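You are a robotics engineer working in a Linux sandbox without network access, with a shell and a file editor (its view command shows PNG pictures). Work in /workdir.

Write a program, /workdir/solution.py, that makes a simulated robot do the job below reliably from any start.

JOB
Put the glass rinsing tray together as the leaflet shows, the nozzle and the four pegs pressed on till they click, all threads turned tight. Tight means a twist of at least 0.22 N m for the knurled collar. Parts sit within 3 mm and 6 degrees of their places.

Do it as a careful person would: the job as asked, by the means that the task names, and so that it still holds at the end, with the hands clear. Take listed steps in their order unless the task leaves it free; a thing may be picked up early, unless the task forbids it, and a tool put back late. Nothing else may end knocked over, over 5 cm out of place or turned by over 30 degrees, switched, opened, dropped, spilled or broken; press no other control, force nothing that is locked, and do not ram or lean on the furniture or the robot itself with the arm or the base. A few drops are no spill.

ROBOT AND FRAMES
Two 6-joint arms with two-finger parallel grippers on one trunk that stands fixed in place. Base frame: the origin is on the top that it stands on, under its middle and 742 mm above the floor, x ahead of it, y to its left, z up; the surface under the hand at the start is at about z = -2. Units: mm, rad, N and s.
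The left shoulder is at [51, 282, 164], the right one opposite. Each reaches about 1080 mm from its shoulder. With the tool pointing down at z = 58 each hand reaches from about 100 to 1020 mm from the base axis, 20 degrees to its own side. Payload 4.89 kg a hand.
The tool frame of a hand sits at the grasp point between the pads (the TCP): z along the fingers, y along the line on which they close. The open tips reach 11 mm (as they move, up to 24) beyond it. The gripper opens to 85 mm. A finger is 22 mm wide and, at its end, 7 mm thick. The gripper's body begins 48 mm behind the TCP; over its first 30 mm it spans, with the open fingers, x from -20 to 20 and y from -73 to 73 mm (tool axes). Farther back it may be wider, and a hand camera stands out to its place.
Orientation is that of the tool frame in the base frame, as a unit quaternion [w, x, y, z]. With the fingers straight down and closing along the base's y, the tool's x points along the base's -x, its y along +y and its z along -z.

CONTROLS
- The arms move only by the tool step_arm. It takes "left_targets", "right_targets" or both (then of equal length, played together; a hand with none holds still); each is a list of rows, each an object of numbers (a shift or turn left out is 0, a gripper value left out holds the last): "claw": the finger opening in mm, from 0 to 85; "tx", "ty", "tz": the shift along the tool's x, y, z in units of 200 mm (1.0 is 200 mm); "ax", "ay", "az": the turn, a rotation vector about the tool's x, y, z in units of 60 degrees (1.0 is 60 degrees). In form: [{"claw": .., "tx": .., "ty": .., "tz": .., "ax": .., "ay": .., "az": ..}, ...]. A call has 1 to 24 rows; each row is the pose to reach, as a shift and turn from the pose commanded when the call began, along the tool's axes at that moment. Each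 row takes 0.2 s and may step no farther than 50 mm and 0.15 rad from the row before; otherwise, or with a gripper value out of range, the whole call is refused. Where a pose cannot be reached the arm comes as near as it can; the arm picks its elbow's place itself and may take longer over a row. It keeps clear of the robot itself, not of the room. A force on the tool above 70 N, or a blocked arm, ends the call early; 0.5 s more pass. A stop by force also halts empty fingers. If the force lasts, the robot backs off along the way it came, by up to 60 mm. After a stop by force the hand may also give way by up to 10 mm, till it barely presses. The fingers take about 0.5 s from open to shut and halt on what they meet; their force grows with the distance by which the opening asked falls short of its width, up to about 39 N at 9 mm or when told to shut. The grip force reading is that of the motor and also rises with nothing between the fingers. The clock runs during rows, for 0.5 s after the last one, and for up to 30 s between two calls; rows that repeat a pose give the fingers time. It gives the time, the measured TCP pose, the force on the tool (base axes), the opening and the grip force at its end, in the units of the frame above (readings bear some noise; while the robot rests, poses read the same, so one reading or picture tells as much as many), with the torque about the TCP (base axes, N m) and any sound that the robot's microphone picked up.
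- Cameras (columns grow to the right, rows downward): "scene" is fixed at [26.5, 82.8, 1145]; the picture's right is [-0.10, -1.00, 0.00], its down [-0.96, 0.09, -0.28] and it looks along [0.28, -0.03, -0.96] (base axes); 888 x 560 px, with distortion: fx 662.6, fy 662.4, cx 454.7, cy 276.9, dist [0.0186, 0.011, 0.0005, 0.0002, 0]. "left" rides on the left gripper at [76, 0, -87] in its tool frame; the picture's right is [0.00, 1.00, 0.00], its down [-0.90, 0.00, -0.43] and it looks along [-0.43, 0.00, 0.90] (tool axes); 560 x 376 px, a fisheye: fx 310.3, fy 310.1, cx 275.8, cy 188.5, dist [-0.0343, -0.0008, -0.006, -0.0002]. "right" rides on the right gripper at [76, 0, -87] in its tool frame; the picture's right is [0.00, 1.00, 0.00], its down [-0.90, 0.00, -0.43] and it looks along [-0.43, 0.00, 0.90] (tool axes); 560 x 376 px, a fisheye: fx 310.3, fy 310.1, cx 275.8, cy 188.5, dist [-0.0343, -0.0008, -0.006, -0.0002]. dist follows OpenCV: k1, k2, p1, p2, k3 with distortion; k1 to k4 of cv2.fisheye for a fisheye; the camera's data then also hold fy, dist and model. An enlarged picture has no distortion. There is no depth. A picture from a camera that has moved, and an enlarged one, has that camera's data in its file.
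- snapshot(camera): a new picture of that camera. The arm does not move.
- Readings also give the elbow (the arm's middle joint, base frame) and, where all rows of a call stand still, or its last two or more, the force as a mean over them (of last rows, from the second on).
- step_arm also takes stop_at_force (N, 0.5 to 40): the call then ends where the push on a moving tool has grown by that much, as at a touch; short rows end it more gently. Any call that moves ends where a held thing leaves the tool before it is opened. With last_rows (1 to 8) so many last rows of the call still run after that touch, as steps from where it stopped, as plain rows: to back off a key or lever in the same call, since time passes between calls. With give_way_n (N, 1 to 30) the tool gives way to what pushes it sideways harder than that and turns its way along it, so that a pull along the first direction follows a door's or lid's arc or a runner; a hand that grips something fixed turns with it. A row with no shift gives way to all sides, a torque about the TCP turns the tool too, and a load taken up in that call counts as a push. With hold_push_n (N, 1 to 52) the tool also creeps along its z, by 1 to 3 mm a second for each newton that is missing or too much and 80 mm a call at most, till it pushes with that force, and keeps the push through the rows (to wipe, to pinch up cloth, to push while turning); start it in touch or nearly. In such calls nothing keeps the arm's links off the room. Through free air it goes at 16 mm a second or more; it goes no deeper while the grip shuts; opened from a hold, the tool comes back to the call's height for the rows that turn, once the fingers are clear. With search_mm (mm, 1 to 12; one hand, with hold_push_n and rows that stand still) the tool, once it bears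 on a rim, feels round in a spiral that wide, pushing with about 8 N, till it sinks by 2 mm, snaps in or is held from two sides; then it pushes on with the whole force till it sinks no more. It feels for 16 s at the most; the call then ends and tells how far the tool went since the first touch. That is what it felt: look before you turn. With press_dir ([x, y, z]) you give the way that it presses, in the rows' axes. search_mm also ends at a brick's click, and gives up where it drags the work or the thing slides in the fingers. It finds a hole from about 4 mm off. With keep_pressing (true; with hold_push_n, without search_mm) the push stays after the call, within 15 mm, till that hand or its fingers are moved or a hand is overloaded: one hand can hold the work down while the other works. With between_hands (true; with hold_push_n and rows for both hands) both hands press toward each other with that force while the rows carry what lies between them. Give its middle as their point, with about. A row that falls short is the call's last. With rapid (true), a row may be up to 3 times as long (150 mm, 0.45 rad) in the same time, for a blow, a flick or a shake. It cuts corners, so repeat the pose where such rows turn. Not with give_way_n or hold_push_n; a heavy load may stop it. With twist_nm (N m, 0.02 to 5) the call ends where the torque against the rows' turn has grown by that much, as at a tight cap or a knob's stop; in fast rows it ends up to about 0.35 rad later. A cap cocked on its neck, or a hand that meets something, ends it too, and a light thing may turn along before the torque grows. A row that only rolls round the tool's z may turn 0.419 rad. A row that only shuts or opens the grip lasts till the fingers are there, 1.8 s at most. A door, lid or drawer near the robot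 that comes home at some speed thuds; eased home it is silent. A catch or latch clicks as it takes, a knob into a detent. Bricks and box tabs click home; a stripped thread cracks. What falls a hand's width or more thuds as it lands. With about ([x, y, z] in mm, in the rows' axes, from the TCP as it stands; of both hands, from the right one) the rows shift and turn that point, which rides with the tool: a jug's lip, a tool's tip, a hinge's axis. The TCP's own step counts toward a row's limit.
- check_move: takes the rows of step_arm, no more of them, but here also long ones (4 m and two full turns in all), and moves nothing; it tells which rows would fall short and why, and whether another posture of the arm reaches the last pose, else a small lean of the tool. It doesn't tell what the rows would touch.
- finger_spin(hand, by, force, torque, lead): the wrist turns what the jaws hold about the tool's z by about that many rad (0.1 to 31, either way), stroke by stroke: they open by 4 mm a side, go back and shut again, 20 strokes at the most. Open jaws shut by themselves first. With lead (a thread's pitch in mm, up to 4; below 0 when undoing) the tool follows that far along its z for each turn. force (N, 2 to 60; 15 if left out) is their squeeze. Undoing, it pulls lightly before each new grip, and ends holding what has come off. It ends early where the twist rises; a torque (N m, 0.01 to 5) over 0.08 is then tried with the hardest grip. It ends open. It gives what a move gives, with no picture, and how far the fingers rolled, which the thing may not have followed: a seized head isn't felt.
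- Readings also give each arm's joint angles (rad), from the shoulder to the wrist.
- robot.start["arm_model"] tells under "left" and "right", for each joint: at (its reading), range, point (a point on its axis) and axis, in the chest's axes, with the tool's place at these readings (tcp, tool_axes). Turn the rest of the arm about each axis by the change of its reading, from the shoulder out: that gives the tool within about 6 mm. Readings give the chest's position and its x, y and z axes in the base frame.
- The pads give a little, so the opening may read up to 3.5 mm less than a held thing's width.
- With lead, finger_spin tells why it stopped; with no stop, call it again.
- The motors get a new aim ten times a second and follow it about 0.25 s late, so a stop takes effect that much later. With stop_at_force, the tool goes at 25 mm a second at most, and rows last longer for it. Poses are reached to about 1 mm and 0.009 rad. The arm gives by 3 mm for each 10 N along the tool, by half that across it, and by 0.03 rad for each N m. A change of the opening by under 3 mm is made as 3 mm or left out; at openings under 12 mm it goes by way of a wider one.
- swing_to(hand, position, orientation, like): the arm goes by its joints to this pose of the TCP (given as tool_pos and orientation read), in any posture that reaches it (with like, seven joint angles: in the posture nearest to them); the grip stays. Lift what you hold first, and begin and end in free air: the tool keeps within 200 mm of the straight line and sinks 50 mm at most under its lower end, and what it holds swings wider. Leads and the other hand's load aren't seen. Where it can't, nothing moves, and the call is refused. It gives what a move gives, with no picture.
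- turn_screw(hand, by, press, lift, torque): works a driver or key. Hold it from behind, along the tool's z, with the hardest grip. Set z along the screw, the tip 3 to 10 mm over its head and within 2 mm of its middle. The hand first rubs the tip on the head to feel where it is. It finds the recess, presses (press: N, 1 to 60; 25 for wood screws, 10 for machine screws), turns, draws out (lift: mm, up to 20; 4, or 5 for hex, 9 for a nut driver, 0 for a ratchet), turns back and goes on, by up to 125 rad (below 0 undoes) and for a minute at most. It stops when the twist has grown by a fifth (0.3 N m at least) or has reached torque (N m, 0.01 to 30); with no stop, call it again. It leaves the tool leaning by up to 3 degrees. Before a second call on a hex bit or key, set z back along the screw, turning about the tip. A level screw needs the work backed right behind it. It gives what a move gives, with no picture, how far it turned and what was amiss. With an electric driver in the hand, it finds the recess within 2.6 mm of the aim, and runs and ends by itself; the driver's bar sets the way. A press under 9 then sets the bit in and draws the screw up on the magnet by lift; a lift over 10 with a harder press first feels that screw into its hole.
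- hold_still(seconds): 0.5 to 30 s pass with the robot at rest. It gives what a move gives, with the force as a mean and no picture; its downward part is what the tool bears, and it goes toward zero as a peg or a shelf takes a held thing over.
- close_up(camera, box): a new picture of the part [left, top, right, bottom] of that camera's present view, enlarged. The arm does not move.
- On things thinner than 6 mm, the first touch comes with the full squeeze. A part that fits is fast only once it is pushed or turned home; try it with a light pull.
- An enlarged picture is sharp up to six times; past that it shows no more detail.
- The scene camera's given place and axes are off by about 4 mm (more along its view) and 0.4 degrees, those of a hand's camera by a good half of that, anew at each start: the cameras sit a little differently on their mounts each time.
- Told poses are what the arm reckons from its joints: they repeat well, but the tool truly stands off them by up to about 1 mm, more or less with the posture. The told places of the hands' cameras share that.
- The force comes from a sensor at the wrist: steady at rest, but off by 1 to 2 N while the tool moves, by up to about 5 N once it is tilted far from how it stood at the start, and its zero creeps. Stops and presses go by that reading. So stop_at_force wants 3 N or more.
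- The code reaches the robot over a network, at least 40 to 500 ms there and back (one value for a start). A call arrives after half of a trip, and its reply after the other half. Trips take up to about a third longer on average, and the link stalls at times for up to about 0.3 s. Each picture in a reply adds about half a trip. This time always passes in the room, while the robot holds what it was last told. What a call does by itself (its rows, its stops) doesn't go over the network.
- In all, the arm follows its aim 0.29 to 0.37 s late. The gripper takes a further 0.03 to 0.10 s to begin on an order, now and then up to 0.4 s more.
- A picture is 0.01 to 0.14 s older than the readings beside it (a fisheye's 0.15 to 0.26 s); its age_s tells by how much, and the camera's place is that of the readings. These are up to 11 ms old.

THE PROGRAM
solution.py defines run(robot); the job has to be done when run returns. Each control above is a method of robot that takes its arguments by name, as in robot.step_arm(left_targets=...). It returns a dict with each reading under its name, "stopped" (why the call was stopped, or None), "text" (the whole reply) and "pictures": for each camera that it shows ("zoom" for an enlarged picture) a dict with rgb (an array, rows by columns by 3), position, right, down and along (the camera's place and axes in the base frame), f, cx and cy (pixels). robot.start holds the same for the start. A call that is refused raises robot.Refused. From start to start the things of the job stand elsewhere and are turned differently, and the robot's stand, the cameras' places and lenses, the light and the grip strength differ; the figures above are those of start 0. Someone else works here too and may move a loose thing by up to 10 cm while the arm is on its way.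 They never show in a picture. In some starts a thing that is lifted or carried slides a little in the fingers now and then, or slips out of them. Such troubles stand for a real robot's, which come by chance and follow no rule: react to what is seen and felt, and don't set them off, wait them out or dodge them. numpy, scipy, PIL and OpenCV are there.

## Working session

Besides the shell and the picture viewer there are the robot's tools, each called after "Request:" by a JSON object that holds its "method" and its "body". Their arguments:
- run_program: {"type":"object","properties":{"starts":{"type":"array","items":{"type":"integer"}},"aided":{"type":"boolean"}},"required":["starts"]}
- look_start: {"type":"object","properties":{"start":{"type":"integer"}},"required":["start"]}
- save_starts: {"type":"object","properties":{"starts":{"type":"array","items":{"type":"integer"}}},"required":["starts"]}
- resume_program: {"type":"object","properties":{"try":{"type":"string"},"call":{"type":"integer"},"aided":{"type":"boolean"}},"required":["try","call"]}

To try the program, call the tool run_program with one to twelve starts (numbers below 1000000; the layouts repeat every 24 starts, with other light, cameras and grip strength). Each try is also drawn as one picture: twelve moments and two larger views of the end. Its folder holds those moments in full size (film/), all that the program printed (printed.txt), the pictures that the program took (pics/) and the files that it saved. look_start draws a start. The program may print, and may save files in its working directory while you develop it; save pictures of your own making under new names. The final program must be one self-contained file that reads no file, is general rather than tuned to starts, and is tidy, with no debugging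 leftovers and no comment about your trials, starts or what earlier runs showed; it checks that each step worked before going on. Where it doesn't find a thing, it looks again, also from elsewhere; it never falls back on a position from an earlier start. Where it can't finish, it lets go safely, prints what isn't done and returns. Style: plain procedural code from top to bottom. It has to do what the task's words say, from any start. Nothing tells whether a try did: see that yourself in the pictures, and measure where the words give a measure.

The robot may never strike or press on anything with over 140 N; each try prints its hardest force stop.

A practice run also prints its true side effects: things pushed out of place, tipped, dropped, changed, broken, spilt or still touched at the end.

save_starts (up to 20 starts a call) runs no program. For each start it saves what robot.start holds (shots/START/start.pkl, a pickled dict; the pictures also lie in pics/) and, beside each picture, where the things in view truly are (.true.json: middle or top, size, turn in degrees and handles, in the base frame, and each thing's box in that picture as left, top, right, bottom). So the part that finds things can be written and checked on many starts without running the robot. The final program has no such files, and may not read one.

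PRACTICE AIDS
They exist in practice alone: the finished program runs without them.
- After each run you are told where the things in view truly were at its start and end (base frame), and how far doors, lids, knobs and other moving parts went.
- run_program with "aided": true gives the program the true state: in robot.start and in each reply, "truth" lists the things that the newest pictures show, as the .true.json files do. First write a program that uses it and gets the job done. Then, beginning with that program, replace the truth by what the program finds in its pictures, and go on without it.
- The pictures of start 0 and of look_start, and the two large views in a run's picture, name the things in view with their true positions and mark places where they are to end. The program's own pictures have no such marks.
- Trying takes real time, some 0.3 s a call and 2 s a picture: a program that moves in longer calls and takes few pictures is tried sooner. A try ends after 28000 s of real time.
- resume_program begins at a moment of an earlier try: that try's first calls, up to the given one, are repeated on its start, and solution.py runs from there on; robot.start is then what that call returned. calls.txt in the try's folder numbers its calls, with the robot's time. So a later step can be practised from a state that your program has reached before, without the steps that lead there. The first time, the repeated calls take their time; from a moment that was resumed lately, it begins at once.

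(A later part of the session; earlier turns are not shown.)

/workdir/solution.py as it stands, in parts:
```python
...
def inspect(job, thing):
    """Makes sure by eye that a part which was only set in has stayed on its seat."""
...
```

```bash
cd /workdir && cat src/48*.py src/50*.py src/60*.py
```

```text
# ---------------------------------------------------------------- keeping track of the things
# A thing has a kind and a pose (None while it is missing). A carried one has a hand and a hold, its pose in the
# tool's frame; one that is built in has a seat, its pose in the pan's frame.

KINDS = ['pan', 'holder', 'stem', 'strainer', 'seal', 'collar', 'star', 'nozzle'] + ['grid'] * 2 + ['peg'] * 4
TILES = [(530, 540), (330, 560), (150, 590), (230, 400), (330, 330), (540, 330), (520, 110), (330, 130), (240, 0),
         (130, 130), (90, 230)]
# The tilts in degrees at which things come to rest, the usual one first, and the heights at which a fallen part is sought.
TILTS = {**dict.fromkeys(SHAPES, (0,)), 'peg': (94.3, 0), 'stem': (90, 0), 'strainer': (0, 125, 90), 'seal': (0, 90),
         'collar': (0, 90, 180), 'nozzle': (0, 90, 180)}
HEIGHTS = (0, 4, 12, 21, 31, 41, 52, 64, 78)
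IN_HOLDER = upright(0, 0, 6)
LIKE_ENOUGH = 0.5


def first(job, kind):
    return next(thing for thing in job['things'] if thing['kind'] == kind)


def set_pose(job, thing, pose):
    """Notes where a thing is, and with it what stands in it."""
    thing['pose'] = pose
    for part in job['things']:
        if part['seat'] is not None and part['base'] == thing['kind']:
            part['pose'] = None if pose is None else compose(pose, part['seat'])


def lose(job, thing, point):
    """Notes that a thing is no longer where it was thought to be, and where to look for it first."""
    thing.update(hand=None, base=None, seat=None, fast=False)
    set_pose(job, thing, None)
    job['lost_at'] = point


def missing(job):
    return [thing for thing in job['things'] if thing['pose'] is None and thing['seat'] is None]


def rides_on(part, thing):
    return part['fast'] and part['base'] == thing['kind']


def screens_of(job, thing):
    """All else that may hide this thing from a camera."""
    return [(compose(tool_pose(job, other['hand']), other['hold']) if other['hand'] else other['pose'],
             SHAPES[other['kind']]['blocks']) for other in job['things']
            if other is not thing and other['pose'] is not None and not rides_on(other, thing)]


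def is_new(job, view, kind, pose, askew):
    """Whether a sighting is over the table, not merely a known thing of the same look, nor where another one is."""
    middle, eye = middle_of(kind, pose), view['pose'][0]
    if (cv2.pointPolygonTest(job['table_corners'], middle[:2].tolist(), True) < -15
            or gap_to_obstacles(np.c_[np.linspace(middle, eye, 30), np.zeros(30)][None], job['room'] + CAMERA_POST) < -5):
        return False
    sight = np.c_[middle + np.outer(np.arange(-90, 91, 3), unit(eye - middle)), np.zeros(61)][:, None]
    for other in job['things']:
        if other['pose'] is not None:
            gaps = gap_to_obstacles(sight, [(other['pose'], SHAPES[other['kind']]['blocks'])])
            alike = other['kind'] == kind or COLOURS[other['kind']] == COLOURS[kind] != 'plain'
            if alike and gaps.min() < 3 or not askew and gaps[30] < 4:
                return False
    return True


def can_rest(job, kind, pose, others):
    """Whether the others bear a thing with this pose, and it is sunk neither into them nor into the table."""
    corners = np.pad(to_base(pose, SHAPES[kind]['corners']), ((0, 0), (0, 1)))
    gap = gap_to_obstacles(load_balls(kind, pose)[None], others)
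    may_overlap = tilt_of(pose) < 25 or COLOURS[kind] != 'plain'
    return gap < 10 and (gap > -5 or may_overlap) and gap_to_obstacles(corners[None], others + [level(job['table'])]) > -5


def sightings(job, views, thing, fallen):
    """What may be the thing in these pictures of one place. A fallen part may rest in any way, also askew on others."""
    kind, others, found = thing['kind'], screens_of(job, thing), []
    for view, (tilt, height) in product(views, product(TILTS[kind], HEIGHTS) if fallen else [(TILTS[kind][0], 0)]):
        usual = (4, 2.4 / SHAPES[kind]['size']) if tilt % 180 else (2.5, 0)
        shift, spin = {'pan': (1.5, 0.02), 'grid': (1, 0.02), 'holder': (5, 0.12)}.get(kind, usual)
        askew, spreads = height > 0, [(shift, shift, job['table_spread'], 0, 0, spin)]
        if askew:
            spreads = [(3, 3, 4, 0.17, 0.17, 0.05 + spin), (1, 1, 2, 0.07, 0.07, 0.02)]
        for pose in guesses(job, view, kind, job['table'] + height, tilt):
            borne = not askew or gap_to_obstacles(load_balls(kind, pose)[None], others) < 10
            if borne and colour_share(job, views, kind, pose) > 0.1 and is_new(job, view, kind, pose, askew):
                pose, merit = likeness(job, views, kind, pose, spreads, others, least_colour=0.8 * askew)
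                if not askew or can_rest(job, kind, pose, others):
                    merit -= 0.08 * askew + 0.08 * (tilt > 0 and COLOURS[kind] == 'plain')
                    found.append(dict(merit=merit, view=view, kind=kind, pose=pose, askew=askew))
    return found


def adopt(job, found):
    """Gives each missing thing the best new sighting of its kind."""
    for seen in sorted(found, key=lambda seen: -seen['merit']):
        thing = next((thing for thing in missing(job) if thing['kind'] == seen['kind']), None)
        if thing and seen['merit'] > LIKE_ENOUGH and is_new(job, seen['view'], seen['kind'], seen['pose'], seen['askew']):
            set_pose(job, thing, seen['pose'])
            log_error(job, 'found', seen['kind'], seen['pose'], seen['merit'], seen['askew'])  #D


def scan(job, views, fallen):
    """The sightings of all that is missing, picture by picture."""
    sought, found = {thing['kind']: thing for thing in missing(job)}, []
    for view in views:
        for kind, thing in sought.items():
            found += sightings(job, [view], thing, fallen and kind in GRIPS)
        view['layers'].clear()
    return found


def survey(job, variety):
    """Pictures the whole table with both hand cameras."""
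    views = []
    for hand, side in SIDE.items():
        make_room(job, hand)
        for x, y in TILES:
            views += look_from_above(job, hand, np.array([x, side * y, job['table']]), 180, variety)
    return views


def nearest_first(point):
    return sorted(SIDE, key=lambda hand: -SIDE[hand] * point[1])


def examine(job, thing, seen):
    """Looks from three sides, as close as may be, at what may be a missing thing, to learn whether it is and how it rests."""
    kind, views = thing['kind'], [seen['view']]
    middle, size = middle_of(kind, seen['pose']), SHAPES[kind]['size']
    for hand in nearest_first(middle):
        make_room(job, hand)
        options = viewpoints(job, hand, middle, 210 + size, (0.15, 0.5))
        for distance in (270, 340, 420):
            if len(options) < 3:
                options += viewpoints(job, hand, middle, distance + size, SLANTS)
        if options:
            set_opening(job, hand, WIDE_OPEN)
            views = look_round(job, hand, middle, size + 50, 3, options)
            break
    found = [seen for seen in sightings(job, views, thing, kind in GRIPS)
             if length((middle_of(kind, seen['pose']) - middle)[:2]) < 50]
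    log('examined', kind, middle, len(views), sorted({(round(tilt_of(s['pose']) / 30) * 30, s['askew']): round(s['merit'], 2) for s in sorted(found, key=lambda s: s['merit'])}.items(), key=lambda i: -i[1])[:4])  #D
    adopt(job, found)


def note_stem_in_holder(job):
    """A stem that stands where the holder's hole is has fallen back into it."""
    stem, holder = first(job, 'stem'), first(job, 'holder')
    if tilt_of(stem['pose']) < 15 and length((stem['pose'][0] - holder['pose'][0])[:2]) < 6:
        stem.update(base='holder', seat=IN_HOLDER)
        set_pose(job, holder, holder['pose'])


def search(job, point):
    """Looks for what is missing: round the point from several sides, then all over the table."""
    near, far = nearest_first(point)
    for hand, variety in ((near, 0), (near, 6), (far, 0), (None, 3)):
        if hand:
            make_room(job, hand)
            set_opening(job, hand, WIDE_OPEN)
        views = look_from_above(job, hand, np.r_[point[:2], job['table']], 190, variety) if hand else survey(job, variety)
        tried = []
        for seen in sorted(scan(job, views, True), key=lambda seen: -seen['merit']):
            middle = middle_of(seen['kind'], seen['pose'])
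            thing = next((thing for thing in missing(job) if thing['kind'] == seen['kind']), None)
            if thing and seen['merit'] > 0.3 and len(tried) < 1 + len(views) ** 0.5 and all(length((middle - other)[:2]) > 40 for other in tried):
                tried.append(middle)
                examine(job, thing, seen)
        if not missing(job):
            return note_stem_in_holder(job)
    raise RuntimeError('the %s was not found' % missing(job)[0]['kind'])


def confirm(job, views, thing, *spreads, least=LIKE_ENOUGH):
    """Corrects a resting thing's pose by the pictures; tells whether it is there."""
    riders = [(part['kind'], part['seat']) for part in job['things'] if rides_on(part, thing)]
    pose, merit = likeness(job, views, thing['kind'], thing['pose'], spreads, screens_of(job, thing), riders, 0.85)
    log_error(job, 'confirm', thing['kind'], pose, merit, 'moved', pose[0] - thing['pose'][0])  #D
    if merit > least:
        set_pose(job, thing, pose)
    return merit > least


# ---------------------------------------------------------------- calibrating the hand cameras on the pan

def mount_from_views(views, pan_pose):
    """How the camera sits on its mount, and the pan's pose, that bring all views of the pan to agree."""
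    unknowns = np.r_[np.zeros(6), pan_pose[0], heading(pan_pose[1][:, 0])]
    for spread in ((5, 5, 4, 0, 0, 0.025), (1, 1, 1, 0.003, 0.003, 0.005)):
        matches = []
        for view in views:
            view['pose'] = corrected(view['told'], unknowns[:6])
            pose, share = fit([view], 'pan', upright(*unknowns[6:]), spread)
            if share > 0.45:
                matches += [(view, points, normals, project(view, to_base(pose, points)))
                            for _, points, normals in outlines([view], [('pan', upright(0, 0, 0))], pose, ())]
        if len(matches) < 4:
            raise RuntimeError('the pan was not seen well enough to calibrate the camera')
        unknowns = least_squares(mount_misfit, unknowns, args=(matches,), loss='soft_l1', x_scale='jac').x
    return unknowns[:6], upright(*unknowns[6:])


def mount_misfit(unknowns, matches):
    misfit = [unknowns[:6] / [1, 1, 1, 0.002, 0.002, 0.002]]
    for view, points, normals, pixels in matches:
        moved = dict(view, pose=corrected(view['told'], unknowns[:6]))
        misfit.append(((project(moved, to_base(upright(*unknowns[6:]), points)) - pixels) * normals).sum(1))
    return np.concatenate(misfit)


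def calibrate(job, hand):
    """Pictures the pan from seven sides to learn the camera's true place on the hand; gives the table's height."""
    pan = first(job, 'pan')
    middle = middle_of('pan', pan['pose'])
    make_room(job, hand)
    options = viewpoints(job, hand, middle, 290, (-0.3, 0.1, 0.55))
    views = look_round(job, hand, middle, 135, 7, options) if options else []
    job['camera_error'][hand], pan['pose'] = mount_from_views(views, pan['pose'])
    log_error(job, 'calibrated ' + hand, 'pan', pan['pose'], job['camera_error'][hand] * [1, 1, 1, 57, 57, 57])  #D
    return pan['pose'][0][2]


# ---------------------------------------------------------------- planning how a part is taken and brought

# A grip is the width between the pads, and the heights on the part between which they lie. A second one is a makeshift.
GRIPS = {'stem': [(12, 26, 48)], 'strainer': [(12, 10.5, 21), (30, 1.5, 8)], 'seal': [(26, 1.5, 8)], 'collar': [(42, 7, 25)],
         'star': [(24, 8.3, 14)], 'nozzle': [(18, 2.5, 17)], 'grid': [(6, 31, 46), (36, 31, 46)],
         'peg': [(24, 2.5, 17), (17, 45, 62)]}
# The angles in degrees between the hand and the axis of a part that stands or lies, and how awkward each is.
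LEANS = {0: 0, 15: 1.5, -15: 2.5, 30: 3, -30: 4, 45: 4.5}
SIDE_LEANS = {-42: 0, -34: 0.5, -50: 1, 56: 1.5, 66: 2, -66: 2.5, 94: 4, -94: 4, 80: 4.5, -80: 4.5, 110: 5, -110: 5,
              125: 6, -125: 6, 136: 7, -140: 7}
YAWS = np.radians(np.arange(0, 360, 15))
PLAY, TIGHT_PLAY = 18.0, 7.0
APPROACH = 55.0
RISE = 100.0
LOFT = 10.0


def grasp_on(kind, grip, lean, tilt, walled):
    """The tool's pose in the part's frame that puts most of the pads on it; None if that is too little.

    The finger tips keep off what the part rests on with this tilt, off what it will stand on and, if walled, off its far side.
    """
    width, low, high = grip
    axes, side = hand_axes(0, np.radians(lean)), np.copysign(1, lean) * X
    up = np.sin(np.radians(tilt)) * side + np.cos(np.radians(tilt)) * Z
    floors = [(Z, low)] * (abs(lean) < 70) + [(up, lowest_of(kind, up) + 2)] * (tilt > 0) + [(side, 2 - width / 2)] * walled
    tips = low * Z + np.mgrid[-20:20:0.5, 0:1, -10:30:0.5].reshape(3, -1).T
    for normal, height in floors:
        tips = tips[tips @ normal - 11 * abs(axes[:, 0] @ normal) > height - 0.1]
    touched = (np.outer(np.linspace(low, high, 12), Z) - tips[:, None]) @ axes
    cover = np.clip(np.minimum(11 - np.abs(touched[..., 0]), -touched[..., 2]), 0, 8)
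    if cover.max(initial=0) < 2:
        return None
    tip = tips[np.argmax(cover.mean(1) - 0.01 * length(tips - Z * (low + high) / 2))]
    return tip - tip_reach(width) * axes[:, 2], axes


def endwise_grasps(kind, up, lean, aside):
    """The tool's poses that take a lying part by its two ends, for when it has rolled against something."""
    height = SHAPES[kind]['height']
    outward, across, _ = turn(Z * (heading(up) + lean)).T
    room = min(0, height * up[2]) - lowest_of(kind, up) - 2.5 + aside * across @ up - 11 * abs(across @ up)
    position = Z * height / 2 + aside * across + (tip_reach(height) - min(room, 10)) * outward
    return [(position, np.stack([-way * across, way * Z, -outward], 1)) for way in (-1, 1) if room > 2.5]


def grasp_families(kind, pose):
    """The ways to grip a part as it rests, as (cost, width, grasps); those grasps differ only by the part's symmetry."""
    tilt, families = 0 if is_upright(pose) else float(tilt_of(pose)), []
    for (rank, grip), (lean, cost) in product(enumerate(GRIPS[kind]), (SIDE_LEANS if tilt else LEANS).items()):
        yaws = YAWS[6 - 6 * rank::12] if kind == 'grid' else YAWS
        if 0 < tilt < 150:
            yaws = [heading(pose[1][2]) + np.pi * (lean < 0)]
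        for walled, extra in [(True, 0)] if tilt else [(False, 0), (True, 8)]:
            grasp = grasp_on(kind, grip, lean, tilt, walled)
            families.append((5 * rank + cost + extra, grip[0], [compose(upright(0, 0, 0, yaw), grasp) for yaw in yaws if grasp]))
    if 0 < tilt < 150:
        families += [(9 + 2 * abs(lean) + abs(aside) / 4, SHAPES[kind]['height'], endwise_grasps(kind, pose[1][2], lean, aside))
                     for lean, aside in product((0, -0.45, 0.45), (0, -5, 5, -8.5, 8.5))]
    return [(cost, width, grasps) for cost, width, grasps in families
            if grasps and gap_to_obstacles(hand_balls(width + 3)[None], [(invert(grasps[0]), SHAPES[kind]['blocks'])]) > -1.5]


def tool_at(place, grasp):
    """The tool's pose with the part at the place; one that is laid on its side is rolled so that the hand is above it."""
    roll = heading(-place[1][2]) - heading(grasp[1][:, 2]) if tilt_of(place) > 10 else 0
    return compose(compose(place, upright(0, 0, 0, roll)), grasp)


def backed_off(pose, distance):
    return shifted(pose, -distance * pose[1][:, 2])


def released(width):
    return min(width + 12, WIDE_OPEN)


def effort(job, hand, poses, opening, obstacles, other_joints, rise):
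    """For each pose of the tool, how hard it is to reach and to leave again upward; infinite where it can't be done."""
    in_tool = hand_balls(opening)
    joints = inverse(hand, poses)
    room = np.where(clearance(hand, joints, in_tool, obstacles, other_joints) > 0, 100.0, -1.0)
    ways = [[shifted(pose, Z * up) for pose in poses] for up in (14, 35, 0.7 * rise, rise)]
    for way in ways + [[backed_off(pose, APPROACH) for pose in poses]]:
        free = room > 0
        room[free] = np.minimum(room[free], clearance(hand, inverse(hand, way)[free], in_tool, obstacles, other_joints))
    room[room > 0] *= can_swing(job, hand, joints[room > 0])
    return np.where(room > 0.5, 20 / np.clip(room, 1.5, 14) + 0.15 * np.abs(joints[:, 5])
                    + 0.3 * np.abs(joints[:, 4] - np.pi / 2) + 0.5 * np.abs(joints[:, 2] - 2.0), np.inf)


def plan_transfer(job, thing, places):
    """The easiest way to bring a part to one of the places; its cost is infinite if there is none."""
    kind, pose, variety = thing['kind'], thing['pose'], max(job['failures'] - 1, 0)
    obstacles, options = obstacles_of(job, [thing]), []
    lifted = load_balls(kind, shifted(pose, Z * RISE))[None]
    teams = [(hand, rank, other) for hand in SIDE for rank, other in enumerate(parks_of(job, OTHER[hand]))
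             if gap_between(lifted, forward(OTHER[hand], other)[2][:, 3:]) > 0]
    for (cost, width, grasps), (play, extra) in product(grasp_families(kind, pose), ((PLAY, 0), (TIGHT_PLAY, 5))):
        opening = min(width + play, WIDE_OPEN)
        balls = hand_balls(opening)
        fitting = gap_to_obstacles(np.array([moved_balls(compose(pose, grasp), balls) for grasp in grasps]), obstacles) > 0
        options += [(cost + extra + 0.7 * rank + variety * RANDOM.random(), hand, other, width, opening,
                     [grasp for grasp, fits in zip(grasps, fitting) if fits])
                    for hand, rank, other in teams if places and fitting.any()]
    plan = dict(cost=np.inf)
    for cost, hand, other, width, opening, grasps in sorted(options, key=lambda option: option[0]):
        if cost + 2.8 > plan['cost']:
            break
        taking = effort(job, hand, [compose(pose, grasp) for grasp in grasps], opening, obstacles, other, 70)
        taking += variety * RANDOM.random(len(grasps))
        grasp, cost = grasps[taking.argmin()], cost + taking.min()
        if cost < plan['cost']:
            total = cost + effort(job, hand, [tool_at(place, grasp) for place in places], released(width), obstacles, other, RISE)
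            if total.min() < plan['cost']:
                plan = dict(cost=total.min(), hand=hand, other=other, grasp=grasp, width=width, opening=opening,
                            place=places[total.argmin()], thing=thing)
    log('plan', kind, *list(plan.values())[:6])  #D
    return plan


def handy_places(job, thing, tilt):
    """Places just over the table near the part where, with this tilt, it is easy to take."""
    kind, middle, obstacles = thing['kind'], middle_of(thing['kind'], thing['pose']), obstacles_of(job, [thing])
    spots = np.array([(x, y, job['table'] + LOFT, SHAPES[kind]['size'])
                      for x, y in product(range(150, 600, 40), range(-560, 561, 40))
                      if cv2.pointPolygonTest(job['table_corners'], (x, y), True) > 90
                      and length(SHOULDER[:2] - (x, abs(y))) > 220])
    spots = spots[gap_to_obstacles(spots[:, None], obstacles[1:]) > 20, :3]
    places = [resting(kind, *spot, yaw, tilt) for spot in spots[np.argsort(length(spots - middle))] for yaw in YAWS[::2]]
    _, width, grasps = grasp_families(kind, resting(kind, 0, 0, 0, 0, tilt))[0]
    poses = [compose(place, grasps[0]) for place in places]
    costs = np.min([effort(job, hand, poses, width + PLAY + 16, obstacles, PARKS[0], RISE) for hand in SIDE], 0) if places else []
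    return [places[i] for i in np.argsort(costs + np.linspace(0, 1.5, len(costs)))[:120] if np.isfinite(costs[i])]


def plan_detour(job, things):
    """The easiest way to lay one of the parts where it is better to take; one that is meant to stand is turned toward that."""
    kind, tilt = things[0]['kind'], tilt_of(things[0]['pose'])
    nearest = min(TILTS[kind], key=lambda rest: abs(rest - tilt))
    for goal in dict.fromkeys([nearest if TILTS[kind][0] else max(nearest - 90, 0), nearest]):
        plan = min((plan_transfer(job, thing, handy_places(job, thing, goal)) for thing in things), key=lambda plan: plan['cost'])
        if np.isfinite(plan['cost']):
            break
    return dict(plan, seat=None)
```

```bash
cd /workdir && cat src/70*.py src/80*.py
```

```text
# ---------------------------------------------------------------- taking a part and setting it down

SQUEEZE, SOFT_SQUEEZE = 12.0, 4.0


def spread_of(thing, shift):
    """How unsure a resting thing's pose is, if it may be off by about this shift."""
    spin = 0.6 * shift / SHAPES[thing['kind']]['size']
    turnable = thing['kind'] in ('pan', 'holder', 'grid') or not is_upright(thing['pose'])
    return shift, shift, 0.5 * (thing['kind'] == 'pan'), 0, 0, turnable * spin


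def stand_of(job, thing):
    return first(job, 'holder') if thing['base'] == 'holder' else thing


def check_from_above(job, hand, thing, variety=0.0):
    """Tells whether a thing is still where it was. If not, it counts as missing; the pan is found again at once."""
    middle = middle_of(thing['kind'], thing['pose'])
    views = look_from_above(job, hand, middle, 130, variety)
    if not views or confirm(job, views, thing, spread_of(thing, 3)):
        return True
    if thing['kind'] != 'pan':
        lose(job, thing, middle)
    elif not confirm(job, look_from_above(job, hand, middle, 170, 6) or views, thing, spread_of(thing, 45), spread_of(thing, 4)):
        raise RuntimeError('the pan is not where it was')
    return False


def held_pose(job, thing):
    return compose(tool_pose(job, thing['hand']), thing['hold'])


def is_gripping(job, hand):
    return job['now'][hand + '_finger_force'] > 1 and opening_of(job, hand) > 2


def check_grip(job, thing):
    hand, kind = thing['hand'], thing['kind']
    if not is_gripping(job, hand) or kind != 'seal' and abs(opening_of(job, hand) - thing['width']) > 2.8:
        raise RuntimeError('the %s has slipped' % kind)


def take(job, plan):
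    """Goes to the part, aims by a last close look, grips it and lifts it."""
    hand, thing, width = plan['hand'], plan['thing'], plan['width']
    kind, stand = thing['kind'], stand_of(job, thing)
    set_opening(job, hand, plan['opening'])
    travel_to(job, hand, backed_off(compose(thing['pose'], plan['grasp']), APPROACH))
    view = look(job, hand, middle_of(kind, thing['pose']), SHAPES[kind]['size'] + 30)
    if not confirm(job, [view], stand, spread_of(stand, 2), least=0.35 if job['failures'] > 1 else LIKE_ENOUGH):
        raise RuntimeError('the %s is no longer where it was' % kind)
    goal = compose(thing['pose'], plan['grasp'])
    move(job, hand, backed_off(goal, APPROACH - 10))
    if not move(job, hand, goal, step=5, stop_at_force=8) and length(tool_pose(job, hand)[0] - goal[0]) > 2.5:
        raise RuntimeError('the fingers met something on their way to the %s' % kind)
    set_opening(job, hand, max(width - (SOFT_SQUEEZE if kind == 'seal' else SQUEEZE), 0))
    position, axes = compose(invert(tool_pose(job, hand)), thing['pose'])
    thing.update(hand=hand, width=width, hold=(position * [1, 0, 1], axes))
    arm_drop(job, thing)  #D
    move(job, hand, shifted(tool_pose(job, hand), 50 * Z), step=12)
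    check_grip(job, thing)


def measure_hold(job, thing):
    """Looks how the part sits in the fingers, and notes it if it has slid."""
    kind, tool = thing['kind'], tool_pose(job, thing['hand'])
    view = look(job, thing['hand'], middle_of(kind, held_pose(job, thing)), SHAPES[kind]['size'] + 25)
    pads = upright(*tool[0], heading(tool[1][:, 1]) - np.pi / 2)
    back = invert(pads)
    view.update(pose=compose(back, view['pose']), screens=[(compose(back, pose), blocks) for pose, blocks in view['screens']])
    pose = compose(back, held_pose(job, thing))
    best = fit([view], kind, pose, (0.3, 0.3, 0.1, 0.005, 0.005, 0.003))[1]
    log_error(job, 'held', kind, held_pose(job, thing), best)  #D
    for across, down, spin in ((0.2, 4, 0.02), (3, 5, 0.1)):
        slid, share = fit([view], kind, pose, (across, 0.3, down, 0.005, spin, 0.005))
        if share > max(best + 0.12, 0.45):
            best, thing['hold'] = share, compose(invert(tool), compose(pads, slid))
            log_error(job, 'slid', kind, held_pose(job, thing), share, slid[0] - pose[0], np.degrees(turn_of(slid[1] @ pose[1].T)))  #D
    if best < 0.36 and job['failures'] < 3:
        raise RuntimeError('the %s has slid too far in the fingers' % kind)


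def lower(job, thing, place, rise):
    """Lowers the carried part toward the place, from that far above it, until it bears."""
    hand, goal = thing['hand'], compose(place, invert(thing['hold']))
    move(job, hand, shifted(goal, Z * (rise + 12)))
    follow(job, hand, [shifted(goal, Z * up) for up in np.arange(rise + 10, -8, -2.0)], stop_at_force=5)


def let_go(job, thing):
    hand = thing['hand']
    thing.update(pose=held_pose(job, thing), hand=None)
    set_opening(job, hand, released(thing['width']))
    move(job, hand, shifted(tool_pose(job, hand), Z * RISE), step=15)


def put_down(job, thing, place):
    """Lays the carried part on the table under the place; it may settle or roll, so it has to be found anew."""
    goal = tool_at(place, invert(thing['hold']))
    travel_to(job, thing['hand'], shifted(goal, 45 * Z))
    lower(job, thing, shifted(compose(goal, thing['hold']), -LOFT * Z), 35)
    set_opening(job, thing['hand'], min(thing['width'] + 2, WIDE_OPEN))
    call(job, 'hold_still', seconds=1.5)
    let_go(job, thing)
    lose(job, thing, middle_of(thing['kind'], place))


def lay_aside(job, thing):
    hand, grasp = thing['hand'], invert(thing['hold'])
    for tilt in sorted(TILTS[thing['kind']], key=lambda tilt: abs(tilt - tilt_of(thing['pose']))):
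        places = handy_places(job, thing, tilt) + [shifted(thing['pose'], LOFT * Z)]
        costs = effort(hand, [tool_at(place, grasp) for place in places], released(thing['width']), obstacles_of(job),
                       joints_of(job, OTHER[hand]), RISE)
        if np.isfinite(costs.min()):
            break
    ranks = np.arange(len(places)) / 40 + job['failures'] * RANDOM.random(len(places))
    put_down(job, thing, places[np.argmin(costs + ranks)])


# ---------------------------------------------------------------- building a part in

# The heights in the pan of a part's foot where it meets its hole or pin, and between which it rests before it is fastened.
FITS = {'stem': (34, 9.5, 23), 'strainer': (18, 9.5, 15), 'seal': (85, 25, 70), 'collar': (85, 20, 33),
        'star': (85, 55.5, 62.5), 'nozzle': (85, 70, 83.9), 'grid': (55, 9.5, 15), 'peg': (55, 37, 48.3)}
# The hardest push, and how far the arm gives under it.
HARDEST_PUSH, GIVE = 52.0, 18.0
TIGHT = 0.33


def height_in_pan(job, point):
    return to_local(first(job, 'pan')['pose'], point)[2]


def aim_at_seat(job, hand, seat):
    """Corrects the pan's pose by a close look; tells whether the pan is there."""
    pan = first(job, 'pan')
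    return confirm(job, [look(job, hand, to_base(pan['pose'], np.r_[seat[0][:2], 45]), 120)], pan, spread_of(pan, 1))


def hover(job, hand, seat, goal, rise):
    """Brings the tool that far over the goal, a pose in the pan's frame, and makes sure of the pan's place."""
    pan = first(job, 'pan')
    travel_to(job, hand, shifted(compose(pan['pose'], goal), Z * rise))
    if not aim_at_seat(job, hand, seat):
        rest = joints_of(job, OTHER[hand])
        make_room(job, OTHER[hand])
        check_from_above(job, OTHER[hand], pan)
        make_room(job, hand, rest)
        travel_to(job, hand, shifted(compose(pan['pose'], goal), Z * rise))
        aim_at_seat(job, hand, seat)


def insert(job, thing, seat):
    """Sets the carried part on its seat, feeling for the way in if need be."""
    hand, kind, pan = thing['hand'], thing['kind'], first(job, 'pan')
    entry, lowest, highest = FITS[kind]
    rise = entry - seat[0][2]
    for _ in range(3):
        hover(job, hand, seat, compose(seat, invert(thing['hold'])), rise + 25)
        check_grip(job, thing)
        if kind != 'seal':
            measure_hold(job, thing)
        lower(job, thing, compose(pan['pose'], seat), rise)
        log('lowered', kind, to_local(pan['pose'], held_pose(job, thing)[0]))  #D
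        if height_in_pan(job, held_pose(job, thing)[0]) > highest - 1.3:
            check_grip(job, thing)
            call(job, 'step_arm', **{hand + '_targets': [{}] * 5}, hold_push_n=10, search_mm=4,
                 press_dir=(-tool_pose(job, hand)[1][2]).tolist())
            log('felt', kind, to_local(pan['pose'], held_pose(job, thing)[0]))  #D
        if lowest < height_in_pan(job, held_pose(job, thing)[0]) < highest:
            break
        move(job, hand, shifted(compose(compose(pan['pose'], seat), invert(thing['hold'])), Z * (rise + 25)), step=8)
    else:
        raise RuntimeError('the %s does not go on its seat' % kind)
    thing.update(base='pan', seat=seat)
    let_go(job, thing)
    set_pose(job, pan, pan['pose'])


def come_over(job, thing, tip, opening, sweep):
    """Brings an empty hand over a built-in part, fingers down, where it can turn clockwise by as much of the sweep as may be.

    Gives the hand, its pose with the finger tips at that height in the pan, and the sweep that is free.
    """
    pan = first(job, 'pan')
    goals = [(np.r_[thing['seat'][0][:2], tip + tip_reach(opening)], hand_axes(-yaw, 0)) for yaw in YAWS]
    poses = [compose(pan['pose'], goal) for goal in goals]
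    rise, obstacles, options = max(105 - tip, 30), obstacles_of(job, [thing, first(job, 'stem')]), []
    for hand in SIDE:
        joints = {up: inverse(hand, [shifted(pose, Z * up) for pose in poses]) for up in (-GIVE, 0, rise / 2, rise)}
        ways = length(joints[0] - joints_of(job, hand)) + 2 * job['failures'] * RANDOM.random(len(poses))
        for rank, other in enumerate(parks_of(job, OTHER[hand])):
            room = [clearance(hand, joints[up], hand_balls(opening), obstacles if up >= 0 else [], other) for up in joints]
            free = (np.min(room, 0) > 3) & can_swing(job, hand, joints[0])
            options += [(min(sweep, YAWS[np.roll(free, -i).argmin() - 1]), -ways[i] - 3 * rank, hand, i, other)
                        for i in np.flatnonzero(free)]
    if not options:
        raise RuntimeError('no hand can get over the %s' % thing['kind'])
    sweep, _, hand, i, other = max(options)
    make_room(job, hand, other)
    set_opening(job, hand, opening)
    hover(job, hand, thing['seat'], goals[i], rise)
    goal = compose(pan['pose'], goals[i])
    move(job, hand, shifted(goal, Z * (rise - 10)))
    return hand, goal, sweep


def lean_of(job, hand, thing):
    """How far aside the top of a part stands that sits loose on its pin."""
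    kind, pose = thing['kind'], shifted(thing['pose'], 6 * Z)
    view = look(job, hand, middle_of(kind, pose), 60)
    leaning, share = fit([view], kind, pose, (2, 2, 0.2, 0.06, 0.06, 0), screens_of(job, thing))
    log_error(job, 'leaning', kind, leaning, share)  #D
    top = Z * SHAPES[kind]['height']
    return (to_base(leaning, top) - to_base(pose, top)) * [1, 1, 0] * (share > 0.35)


def press_home(job, thing):
    """Presses a part down with the finger tips: the seal on both sides of the stem, the others on their tops.

    The push grows step by step, and each step takes back what the arm has given sideways, so the part goes on straight.
    """
    kind = thing['kind']
    hand, goal, _ = come_over(job, thing, thing['seat'][0][2] + SHAPES[kind]['height'], 16.5 if kind == 'seal' else 0, 0)
    above, unloaded = tool_pose(job, hand), job['now'][hand + '_force'][2]
    aside = lean_of(job, hand, thing) if kind == 'peg' else np.zeros(3)
    move(job, hand, shifted(above, aside))
    if move(job, hand, shifted(goal, aside - 6 * Z), step=2.5, stop_at_force=4):
        lose(job, thing, goal[0])
        raise RuntimeError('the %s is not on its seat' % kind)
    for _ in range(30):
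        short, force = tool_pose(job, hand)[0][2] - goal[0][2], job['now'][hand + '_force'][2] - unloaded
        home = job['clicked'] or kind == 'seal' and short < 1.5
        if force > (22 if home else HARDEST_PUSH):
            break
        move(job, hand, shifted(goal, Z * (short - (2 if force < 30 else 1.2))))
    log('pressed', kind, force, tool_pose(job, hand)[0] - goal[0], job['clicked'], aside)  #D
    move(job, hand, shifted(above, 25 * Z), step=8)
    if short > (2.5 if home else 0.8):
        raise RuntimeError('the %s does not go home' % kind)


def twist(job, hand, angle, rows, **options):
    """Turns the hand about its fingers, clockwise above 0; tells whether something stopped it."""
    targets = [{'az': part * 3 / np.pi} for part in np.linspace(0, angle, rows + 1)[1:].tolist()]
    return bool(call(job, 'step_arm', **{hand + '_targets': targets}, **options)['stopped'])


def tighten(job, thing):
    """Screws the collar down stroke by stroke, bearing on it so that the pan stays put, until the twist is there."""
    width = GRIPS['collar'][0][0]
    hand, start, sweep = come_over(job, thing, 36, width + 14, 1.6)
    move(job, hand, start, step=5, stop_at_force=8)
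    untwisted = job['now'][hand + '_torque'][2]
    for _ in range(int(45 / sweep)):
        set_opening(job, hand, width - SQUEEZE)
        if twist(job, hand, sweep, 24, twist_nm=0.12):
            break
        set_opening(job, hand, width + 14)
        twist(job, hand, -sweep, 5)
        move(job, hand, start)
    log_state(job, 'snug')  #D
    for _ in range(15):
        twist(job, hand, 0.025, 3, hold_push_n=12)
        reached = job['now'][hand + '_torque'][2] - untwisted
        if reached > TIGHT:
            break
    log('tight', reached)  #D
    move(job, hand, shifted(tool_pose(job, hand), 3 * Z))
    set_opening(job, hand, width + 14)
    move(job, hand, shifted(tool_pose(job, hand), 75 * Z), step=15)
    if reached < TIGHT:
        raise RuntimeError('the collar did not get tight')


def straighten(job, nozzle):
    """The stem has play in its socket: stands it upright by closing the fingers on the nozzle from two sides."""
    width = GRIPS['nozzle'][0][0]
    hand, goal, sweep = come_over(job, nozzle, 77, width + 12, 1.6)
    if move(job, hand, goal, step=5, stop_at_force=8):
        for angle in (0, sweep):
            twist(job, hand, angle, 5)
            set_opening(job, hand, width - 2)
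            set_opening(job, hand, width + 12)
    move(job, hand, shifted(tool_pose(job, hand), 75 * Z), step=15)


def new_job(robot):
    things = [dict(kind=kind, pose=None, hand=None, hold=None, width=None, base=None, seat=None, fast=False) for kind in KINDS]
    unknown_room = [wall_at(620, 0, 0.14), wall_at(620, 0, -0.14),
                    (upright(890, 0, 0), np.array([block(0, 0, 0, 275, 500, 460)]))]
    job = dict(robot=robot, now=robot.start, things=things, table=-5.0, table_spread=3.0, table_corners=None, room=unknown_room,
               lenses=robot.start['pictures'], clicked=False, failures=0, known=False, lost_at=np.array([350.0, 0, 0]),
               camera_error={hand: np.zeros(6) for hand in SIDE}, told_mounts={hand: [] for hand in SIDE})
    first(job, 'stem').update(base='holder', seat=IN_HOLDER)
    return job


def get_to_know(job):
    """Finds the room and all things, and calibrates both hand cameras."""
    for hand in SIDE:
        pose = tool_pose(job, hand)
        move(job, hand, shifted(pose, Z * max(340 - pose[0][2], 1)))
    views = survey(job, 0)
    job['table_tint'] = {hand: table_tint([view for view in views if view['hand'] == hand]) for hand in SIDE}
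    measure_room(job, views)
    for thing in job['things']:
        set_pose(job, thing, None)
    adopt(job, scan(job, views, False))
    if first(job, 'pan')['pose'] is None:
        raise RuntimeError('the pan was not found')
    job.update(table=np.mean([calibrate(job, hand) for hand in ('right', 'left')]), table_spread=0.0)
    for view in views:
        view['pose'] = corrected(view['told'], job['camera_error'][view['hand']])
    for thing in job['things'][1:]:
        set_pose(job, thing, None)
    adopt(job, scan(job, views, False))
    job['known'] = True
    log_state(job, 'known')  #D
```

```bash
cd /workdir && cat src/90*.py; cat /tmp/n.py; cat dev/show.py
```

```text
# ---------------------------------------------------------------- the job

# The parts in the leaflet's order, each with its seat in the pan.
STEPS = ([('stem', BOSS_X, 0, 12), ('strainer', DRAIN_X, 0, 12), ('seal', BOSS_X, 0, 34), ('collar', BOSS_X, 0, 23),
          ('star', BOSS_X, 0, 58.5), ('nozzle', BOSS_X, 0, 72.7)]
         + [('grid', x, 0, 12) for x in GRID_X] + [('peg', x, y, 40) for x, y in POSTS])


def next_step(job, steps):
    """Of like parts, one whose seat is by an arm's foot goes in last, as that arm can't swing past a peg there."""
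    alike = [step for step in steps if step[0] == steps[0][0]]
    seats = to_base(first(job, 'pan')['pose'], np.array([step[1:] for step in alike]))
    return alike[np.argmax([min(length(SHOULDER[:2] - (x, abs(y))), 230) for x, y, _ in seats])]


def plan_step(job, kind, spot):
    """Picks a part, first one that has fallen into the pan, and the way to bring it to the seat or to lay it down better."""
    pan = first(job, 'pan')['pose']
    loose = [thing for thing in job['things'] if thing['kind'] == kind and thing['base'] != 'pan']
    in_pan = [thing for thing in loose if np.all(np.abs(to_local(pan, middle_of(kind, thing['pose']))[:2]) < (160, 80))]
    places = [compose(pan, upright(*spot, yaw)) for yaw in YAWS[::{'grid': 12, 'star': 4}.get(kind, 1)]]
    for things in filter(None, (in_pan[:1], loose)):
        plan = min((plan_transfer(job, thing, places) for thing in things), key=lambda plan: plan['cost'])
        toppled = TILTS[kind][0] == 0 and not is_upright(things[0]['pose'])
        if toppled or plan['cost'] > (7 + job['failures'] if kind == 'peg' else 30) or plan['width'] != GRIPS[kind][0][0]:
            detour = plan_detour(job, things)
            if np.isfinite(detour['cost']):
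                return detour
        if np.isfinite(plan['cost']):
            return dict(plan, seat=compose(invert(pan), plan['place']))
    lose(job, loose[0], loose[0]['pose'][0])
    raise RuntimeError('no hand can bring the %s' % kind)


def sits_at(job, thing, spot):
    """Whether a part that is not yet fast is on this seat."""
    if thing['base'] == 'pan':
        return length(thing['seat'][0] - spot) < 10
    position, axes = compose(invert(first(job, 'pan')['pose']), thing['pose'])
    return length((position - spot)[:2]) < 4 and position[2] < FITS[thing['kind']][2] + 2 and axes[2, 2] > 0.98


def bring(job, kind, spot):
    """Finds a part of this kind and sets it on the seat, unless one is there; gives the part."""
    pan = first(job, 'pan')
    for _ in range(8):
        if missing(job):
            search(job, job['lost_at'])
        for thing in job['things']:
            if thing['kind'] == kind and sits_at(job, thing, spot):
                thing.update(base='pan', seat=upright(*spot, heading(thing['pose'][1][:, 0] @ pan['pose'][1])))
                set_pose(job, pan, pan['pose'])
                return thing
        plan = plan_step(job, kind, spot)
        hand, thing = plan['hand'], plan['thing']
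        make_room(job, hand, plan['other'])
        set_opening(job, hand, WIDE_OPEN)
        if check_from_above(job, hand, pan) and check_from_above(job, hand, stand_of(job, thing)):
            take(job, plan)
            if plan['seat'] is not None:
                insert(job, thing, plan['seat'])
                return thing
            put_down(job, thing, plan['place'])
    raise RuntimeError('the %s could not be taken' % kind)


def inspect(job, thing):
    """Makes sure by eye that a part which was only set in has stayed on its seat."""
    kind, pan = thing['kind'], first(job, 'pan')
    hand = min(SIDE, key=lambda hand: length(tool_pose(job, hand)[0] - thing['pose'][0]))
    set_opening(job, hand, WIDE_OPEN)
    for variety in (0, 6, 6):
        check_from_above(job, hand, pan, variety)
        view = look(job, hand, middle_of(kind, thing['pose']), SHAPES[kind]['size'] + 30)
        if confirm(job, [view], thing, spread_of(thing, 1)):
            if kind == 'grid':
                thing['seat'] = compose(invert(pan['pose']), thing['pose'])
            return
    lose(job, thing, thing['pose'][0])
    raise RuntimeError('the %s is not seen on its seat' % kind)


def build_in(job, kind, spot):
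    thing = bring(job, kind, spot)
    if kind == 'collar':
        tighten(job, thing)
    elif kind in ('seal', 'nozzle', 'peg'):
        press_home(job, thing)
    else:
        inspect(job, thing)
    if kind == 'nozzle':
        straighten(job, thing)
    thing['fast'], job['clicked'] = True, False
    log_error(job, 'BUILT', kind, compose(first(job, 'pan')['pose'], upright(*spot)))  #D
    log_state(job, 'built ' + kind)  #D


def recover(job):
    """After something went wrong: lifts both hands clear, and lays down what they still hold."""
    for hand in SIDE:
        thing, pose = carried_by(job, hand), tool_pose(job, hand)
        if thing and not is_gripping(job, hand):
            lose(job, thing, pose[0])
        elif not thing and is_gripping(job, hand):
            set_opening(job, hand, min(opening_of(job, hand) + 14, WIDE_OPEN))
        if pose[0][2] < job['table'] + 150:
            move(job, hand, shifted(pose, 60 * Z), step=5, stop_at_force=20)
    for hand in SIDE:
        thing = carried_by(job, hand)
        if thing:
            lay_aside(job, thing)


def run(robot):
    job = new_job(robot)
    job = load_job(robot) or job  #D
    steps = list(STEPS)
    steps = [s for s in steps[:_LAST_STEP] if not any(t['kind'] == s[0] and t['fast'] and sits_at(job, t, s[1:]) for t in job['things'])]  #D
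    while steps and job['failures'] < 8:
        try:
            if job['failures']:
                recover(job)
            if not job['known']:
                get_to_know(job)
            step = next_step(job, steps)
            build_in(job, step[0], step[1:])
            steps.remove(step)
            job['failures'] = 0
        except (RuntimeError, robot.Refused) as trouble:
            print('At the %s: %s' % (steps[0][0], trouble))
            log('TROUBLE', steps[0][0], trouble)  #D
            log_state(job, 'trouble')  #D
            job['failures'] += 1
            if job['failures'] > _MOST_FAILURES: break  #D
    print('Not done: ' + ', '.join(step[0] for step in steps) if steps else 'The tray is put together.')
    try:
        recover(job)
        for hand in sorted(SIDE, key=lambda hand: tool_pose(job, hand)[0][2]):
            park(job, hand, parks_of(job, hand)[0])
    except (RuntimeError, robot.Refused) as trouble:
        print('While taking the hands away: %s' % trouble)
exec(open('/workdir/dev/load.py').read())
import re
def P(p,ax):
    z=unit(np.array(ax,float));x=unit(np.cross([.3,.5,.8],z));return np.array(p,float),np.stack([x,np.cross(z,x),z],1)
V=views('/workdir/runs/024_start94')
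A=P([474.4,123.1,3.2],[.13,-.99,0]);B=P([444,80.2,3.2],[.945,.328,0])
ims=[]
for n,p in [(73,A),(75,A),(77,A),(78,A),(80,B),(84,B),(85,B),(88,B),(91,B),(94,B),(70,P([441,190.4,-6],[0,0,1])),(71,P([441,190.4,-6],[0,0,1]))]:
    v=V[n-1];p,sh=fit([v],'nozzle',p,(.7,.7,.3,0,0,.01))
    c=project(v,middle_of('nozzle',p));r=19*v['f']/length(p[0]-v['pose'][0]);sc=180/r
    im=draw(v,sc,0.8);im=cv2.getRectSubPix(im,(360,360),tuple((c*sc).tolist()));cv2.putText(im,'v%d %.2f'%(n,sh),(3,14),0,.5,(0,255,255));ims.append(im);print(n,round(sh,2),end='; ')
cv2.imwrite('/workdir/v/a.png',tile(ims,4))
exec(open('/workdir/dev/load.py').read())
run=glob.glob('/workdir/runs/'+sys.argv[1]+'*')[0];sc=float(sys.argv[2])
V=views(run)
ims=[]
for a in sys.argv[3:]:
    im=draw(V[int(a)-1],sc,0.8);cv2.putText(im,'v'+a,(3,14),0,.5,(0,255,255));ims.append(im)
cv2.imwrite('/workdir/v/a.png',tile(ims,min(len(ims),int(1500/560/sc))))
```

```bash
cd /workdir && cp -r src dev/src_027 && cat > dev/lint.py <<'E'
"""argument counts, undefined and unused names, long lines"""
import ast,sys,builtins,inspect
src=open(sys.argv[1] if len(sys.argv)>1 else '/workdir/solution.py').read()
tree=ast.parse(src);ns={};exec(compile(src,'s','exec'),ns)
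funcs={n.name:n for n in tree.body if isinstance(n,ast.FunctionDef)}
used=set()
for f in tree.body:
    local=set()
    if isinstance(f,ast.FunctionDef):
        for n in ast.walk(f):
            if isinstance(n,ast.arg): local.add(n.arg)
            if isinstance(n,ast.Name) and isinstance(n.ctx,ast.Store): local.add(n.id)
            if isinstance(n,ast.ExceptHandler) and n.name: local.add(n.name)
            if isinstance(n,(ast.Import,)): local|={a.asname or a.name for a in n.names}
        loads={n.id for n in ast.walk(f) if isinstance(n,ast.Name) and isinstance(n.ctx,ast.Load)}
        for x in local-loads-{'_'}: print('unused local',f.name,x)
        for x in local&set(ns)-{'_'}: print('shadows',f.name,x)
        for x in loads-local-set(ns)-set(dir(builtins)): print('UNDEFINED',f.name,x)
    for n in ast.walk(f):
        if isinstance(n,ast.Name) and isinstance(n.ctx,ast.Load) and n.id not in local: used.add(n.id)
        if isinstance(n,ast.Call) and isinstance(n.func,ast.Name) and n.func.id in funcs:
            if n.func.id in local: print('CALLS SHADOWED',n.lineno,n.func.id)
            if not any(isinstance(a,ast.Starred) for a in n.args) and all(k.arg for k in n.keywords):
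                try: inspect.signature(ns[n.func.id]).bind(*n.args,**{k.arg:0 for k in n.keywords})
                except TypeError as e: print('BAD CALL',n.lineno,n.func.id,e)
                p=list(inspect.signature(ns[n.func.id]).parameters)
                if p and (p[0]=='job')!=(bool(n.args) and getattr(n.args[0],'id','')=='job'): print('JOB?',n.lineno,n.func.id)
for x in set(ns)-used-{'__builtins__','run','__doc__'}: print('unused global',x)
L=int(sys.argv[2]) if len(sys.argv)>2 else 130
print('lines',src.count('\n'),'over',L,[i+1 for i,l in enumerate(src.split('\n')) if len(l)>L])
E
cat dev/build.py dev/load.py; python3 dev/build.py final; python3 dev/lint.py
```

```text
"""build.py dev|final [main.py] [resume=RUN:CALL] [last=N] [fails=N]"""
import glob,sys,re
mode=sys.argv[1]
opt=dict(a.split('=') for a in sys.argv[2:] if '=' in a)
files=sorted(glob.glob('/workdir/src/[0-8]*.py'))
main=([a for a in sys.argv[2:] if '=' not in a] or ['/workdir/src/90_run.py'])
t=''.join(open(f).read() for f in files+main)
r=opt.get('resume')
t=t.replace('_MOST_FAILURES = None, 12, 2','_MOST_FAILURES = %r, %s, %s'%((r.split(':')[0],int(r.split(':')[1])) if r else None,opt.get('last',12),opt.get('fails',2)))
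t=t.replace("'p': 0.0, 'kinds': ''","'p': %s, 'kinds': %r"%(opt.get('drop',0.0),opt.get('kinds','')))
if mode=='final':
    t=''.join(l for l in t.splitlines(True) if not l.rstrip().endswith('#D'))
compile(t,'s','exec')
open('/workdir/solution.py','w').write(t)
print(len(t.splitlines()),'lines')
import glob,sys,pickle,json
sys.path.insert(0,'/workdir/dev')
for _f in sorted(glob.glob('/workdir/src/[0-8]*.py')):
    exec(compile(open(_f).read(),_f,'exec'))
def draw(view,sc=1,g=0.6):
    im=(255*(view['rgb'][:,:,::-1]/255.)**g).astype(np.uint8)
    im=cv2.resize(im,None,fx=sc,fy=sc,interpolation=cv2.INTER_CUBIC)
    if 'last' in view:
        px,n,o,f,_=view['last']
        for p,a,b in zip(px,o,f):
            cv2.circle(im,tuple((((p+.5)*sc-.5)*16).astype(int).tolist()),20,(0,255,0) if b and abs(a)<1 else ((0,255,255) if b else (255,0,255)),-1,cv2.LINE_AA,4)
    return im
def tile(ims,cols):
    h=max(i.shape[0] for i in ims); w=max(i.shape[1] for i in ims)
    M=np.zeros((-(-len(ims)//cols)*h,cols*w,3),np.uint8)
    for k,i in enumerate(ims):
        r,c=divmod(k,cols); M[r*h:r*h+i.shape[0],c*w:c*w+i.shape[1]]=i
    return M
class Lazy(dict):
    def __missing__(s,k):
        r=s['rgb'];s.update(field=edge_field(r),smooth=cv2.GaussianBlur(r.astype(np.float32),(0,0),0.8),tints=tints(r))
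        return dict.__getitem__(s,k) if k in s else {}[k]
def views(run):
    out=[];f=open(run+'/views.pkl','rb')
    while True:
        try:v=pickle.load(f)
        except EOFError:break
        v['rgb']=cv2.imdecode(v['rgb'],1);out.append(dict(v,layers={}))
    return out
def log(*a): 
    if VERBOSE: print(' '.join(_fmt(x) for x in a))
VERBOSE=False
NAMES={'rinser pan':'pan','drain strainer':'strainer','valve stem':'stem','red seal':'seal','black rinser star':'star','drip grid':'grid','knurled collar':'collar','spray nozzle':'nozzle','blue glass peg':'peg','stem holder':'holder','leaflet':'leaflet'}
def truths(V):
    out={}
    for v in V:
        for t in v['truth'] or []:
            out[(t['name'],tuple(np.round(np.array(t['centre'])/6)))]=t
    res=[]
    for t in out.values():
        if not any(r['name']==t['name'] and length(np.array(r['centre'])-t['centre'])<8 for r in res): res.append(t)
    return res
def survey_run(s): return glob.glob(f'/workdir/runs/00[89]_start{s}')[0]
def true_pose(t,flip=False):
    k=NAMES[t['name']]
    if k=='peg':
        a=np.radians(t['yaw']+(90 if flip else -90));R=turn(Z*a)@turn(Y*np.radians(t['tilt']))
        return np.array(t['centre'])-35.5*R[:,2],R
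    return upright(*t['centre'][:2],t['foot_top_z'][0],np.radians(t['yaw']))
1682 lines
shadows load_balls level
shadows follow first
BAD CALL 1346 effort missing a required argument: 'rise'
JOB? 1346 effort
unused global camera_in_tool
lines 1682 over 130 [843, 848, 1036]
```

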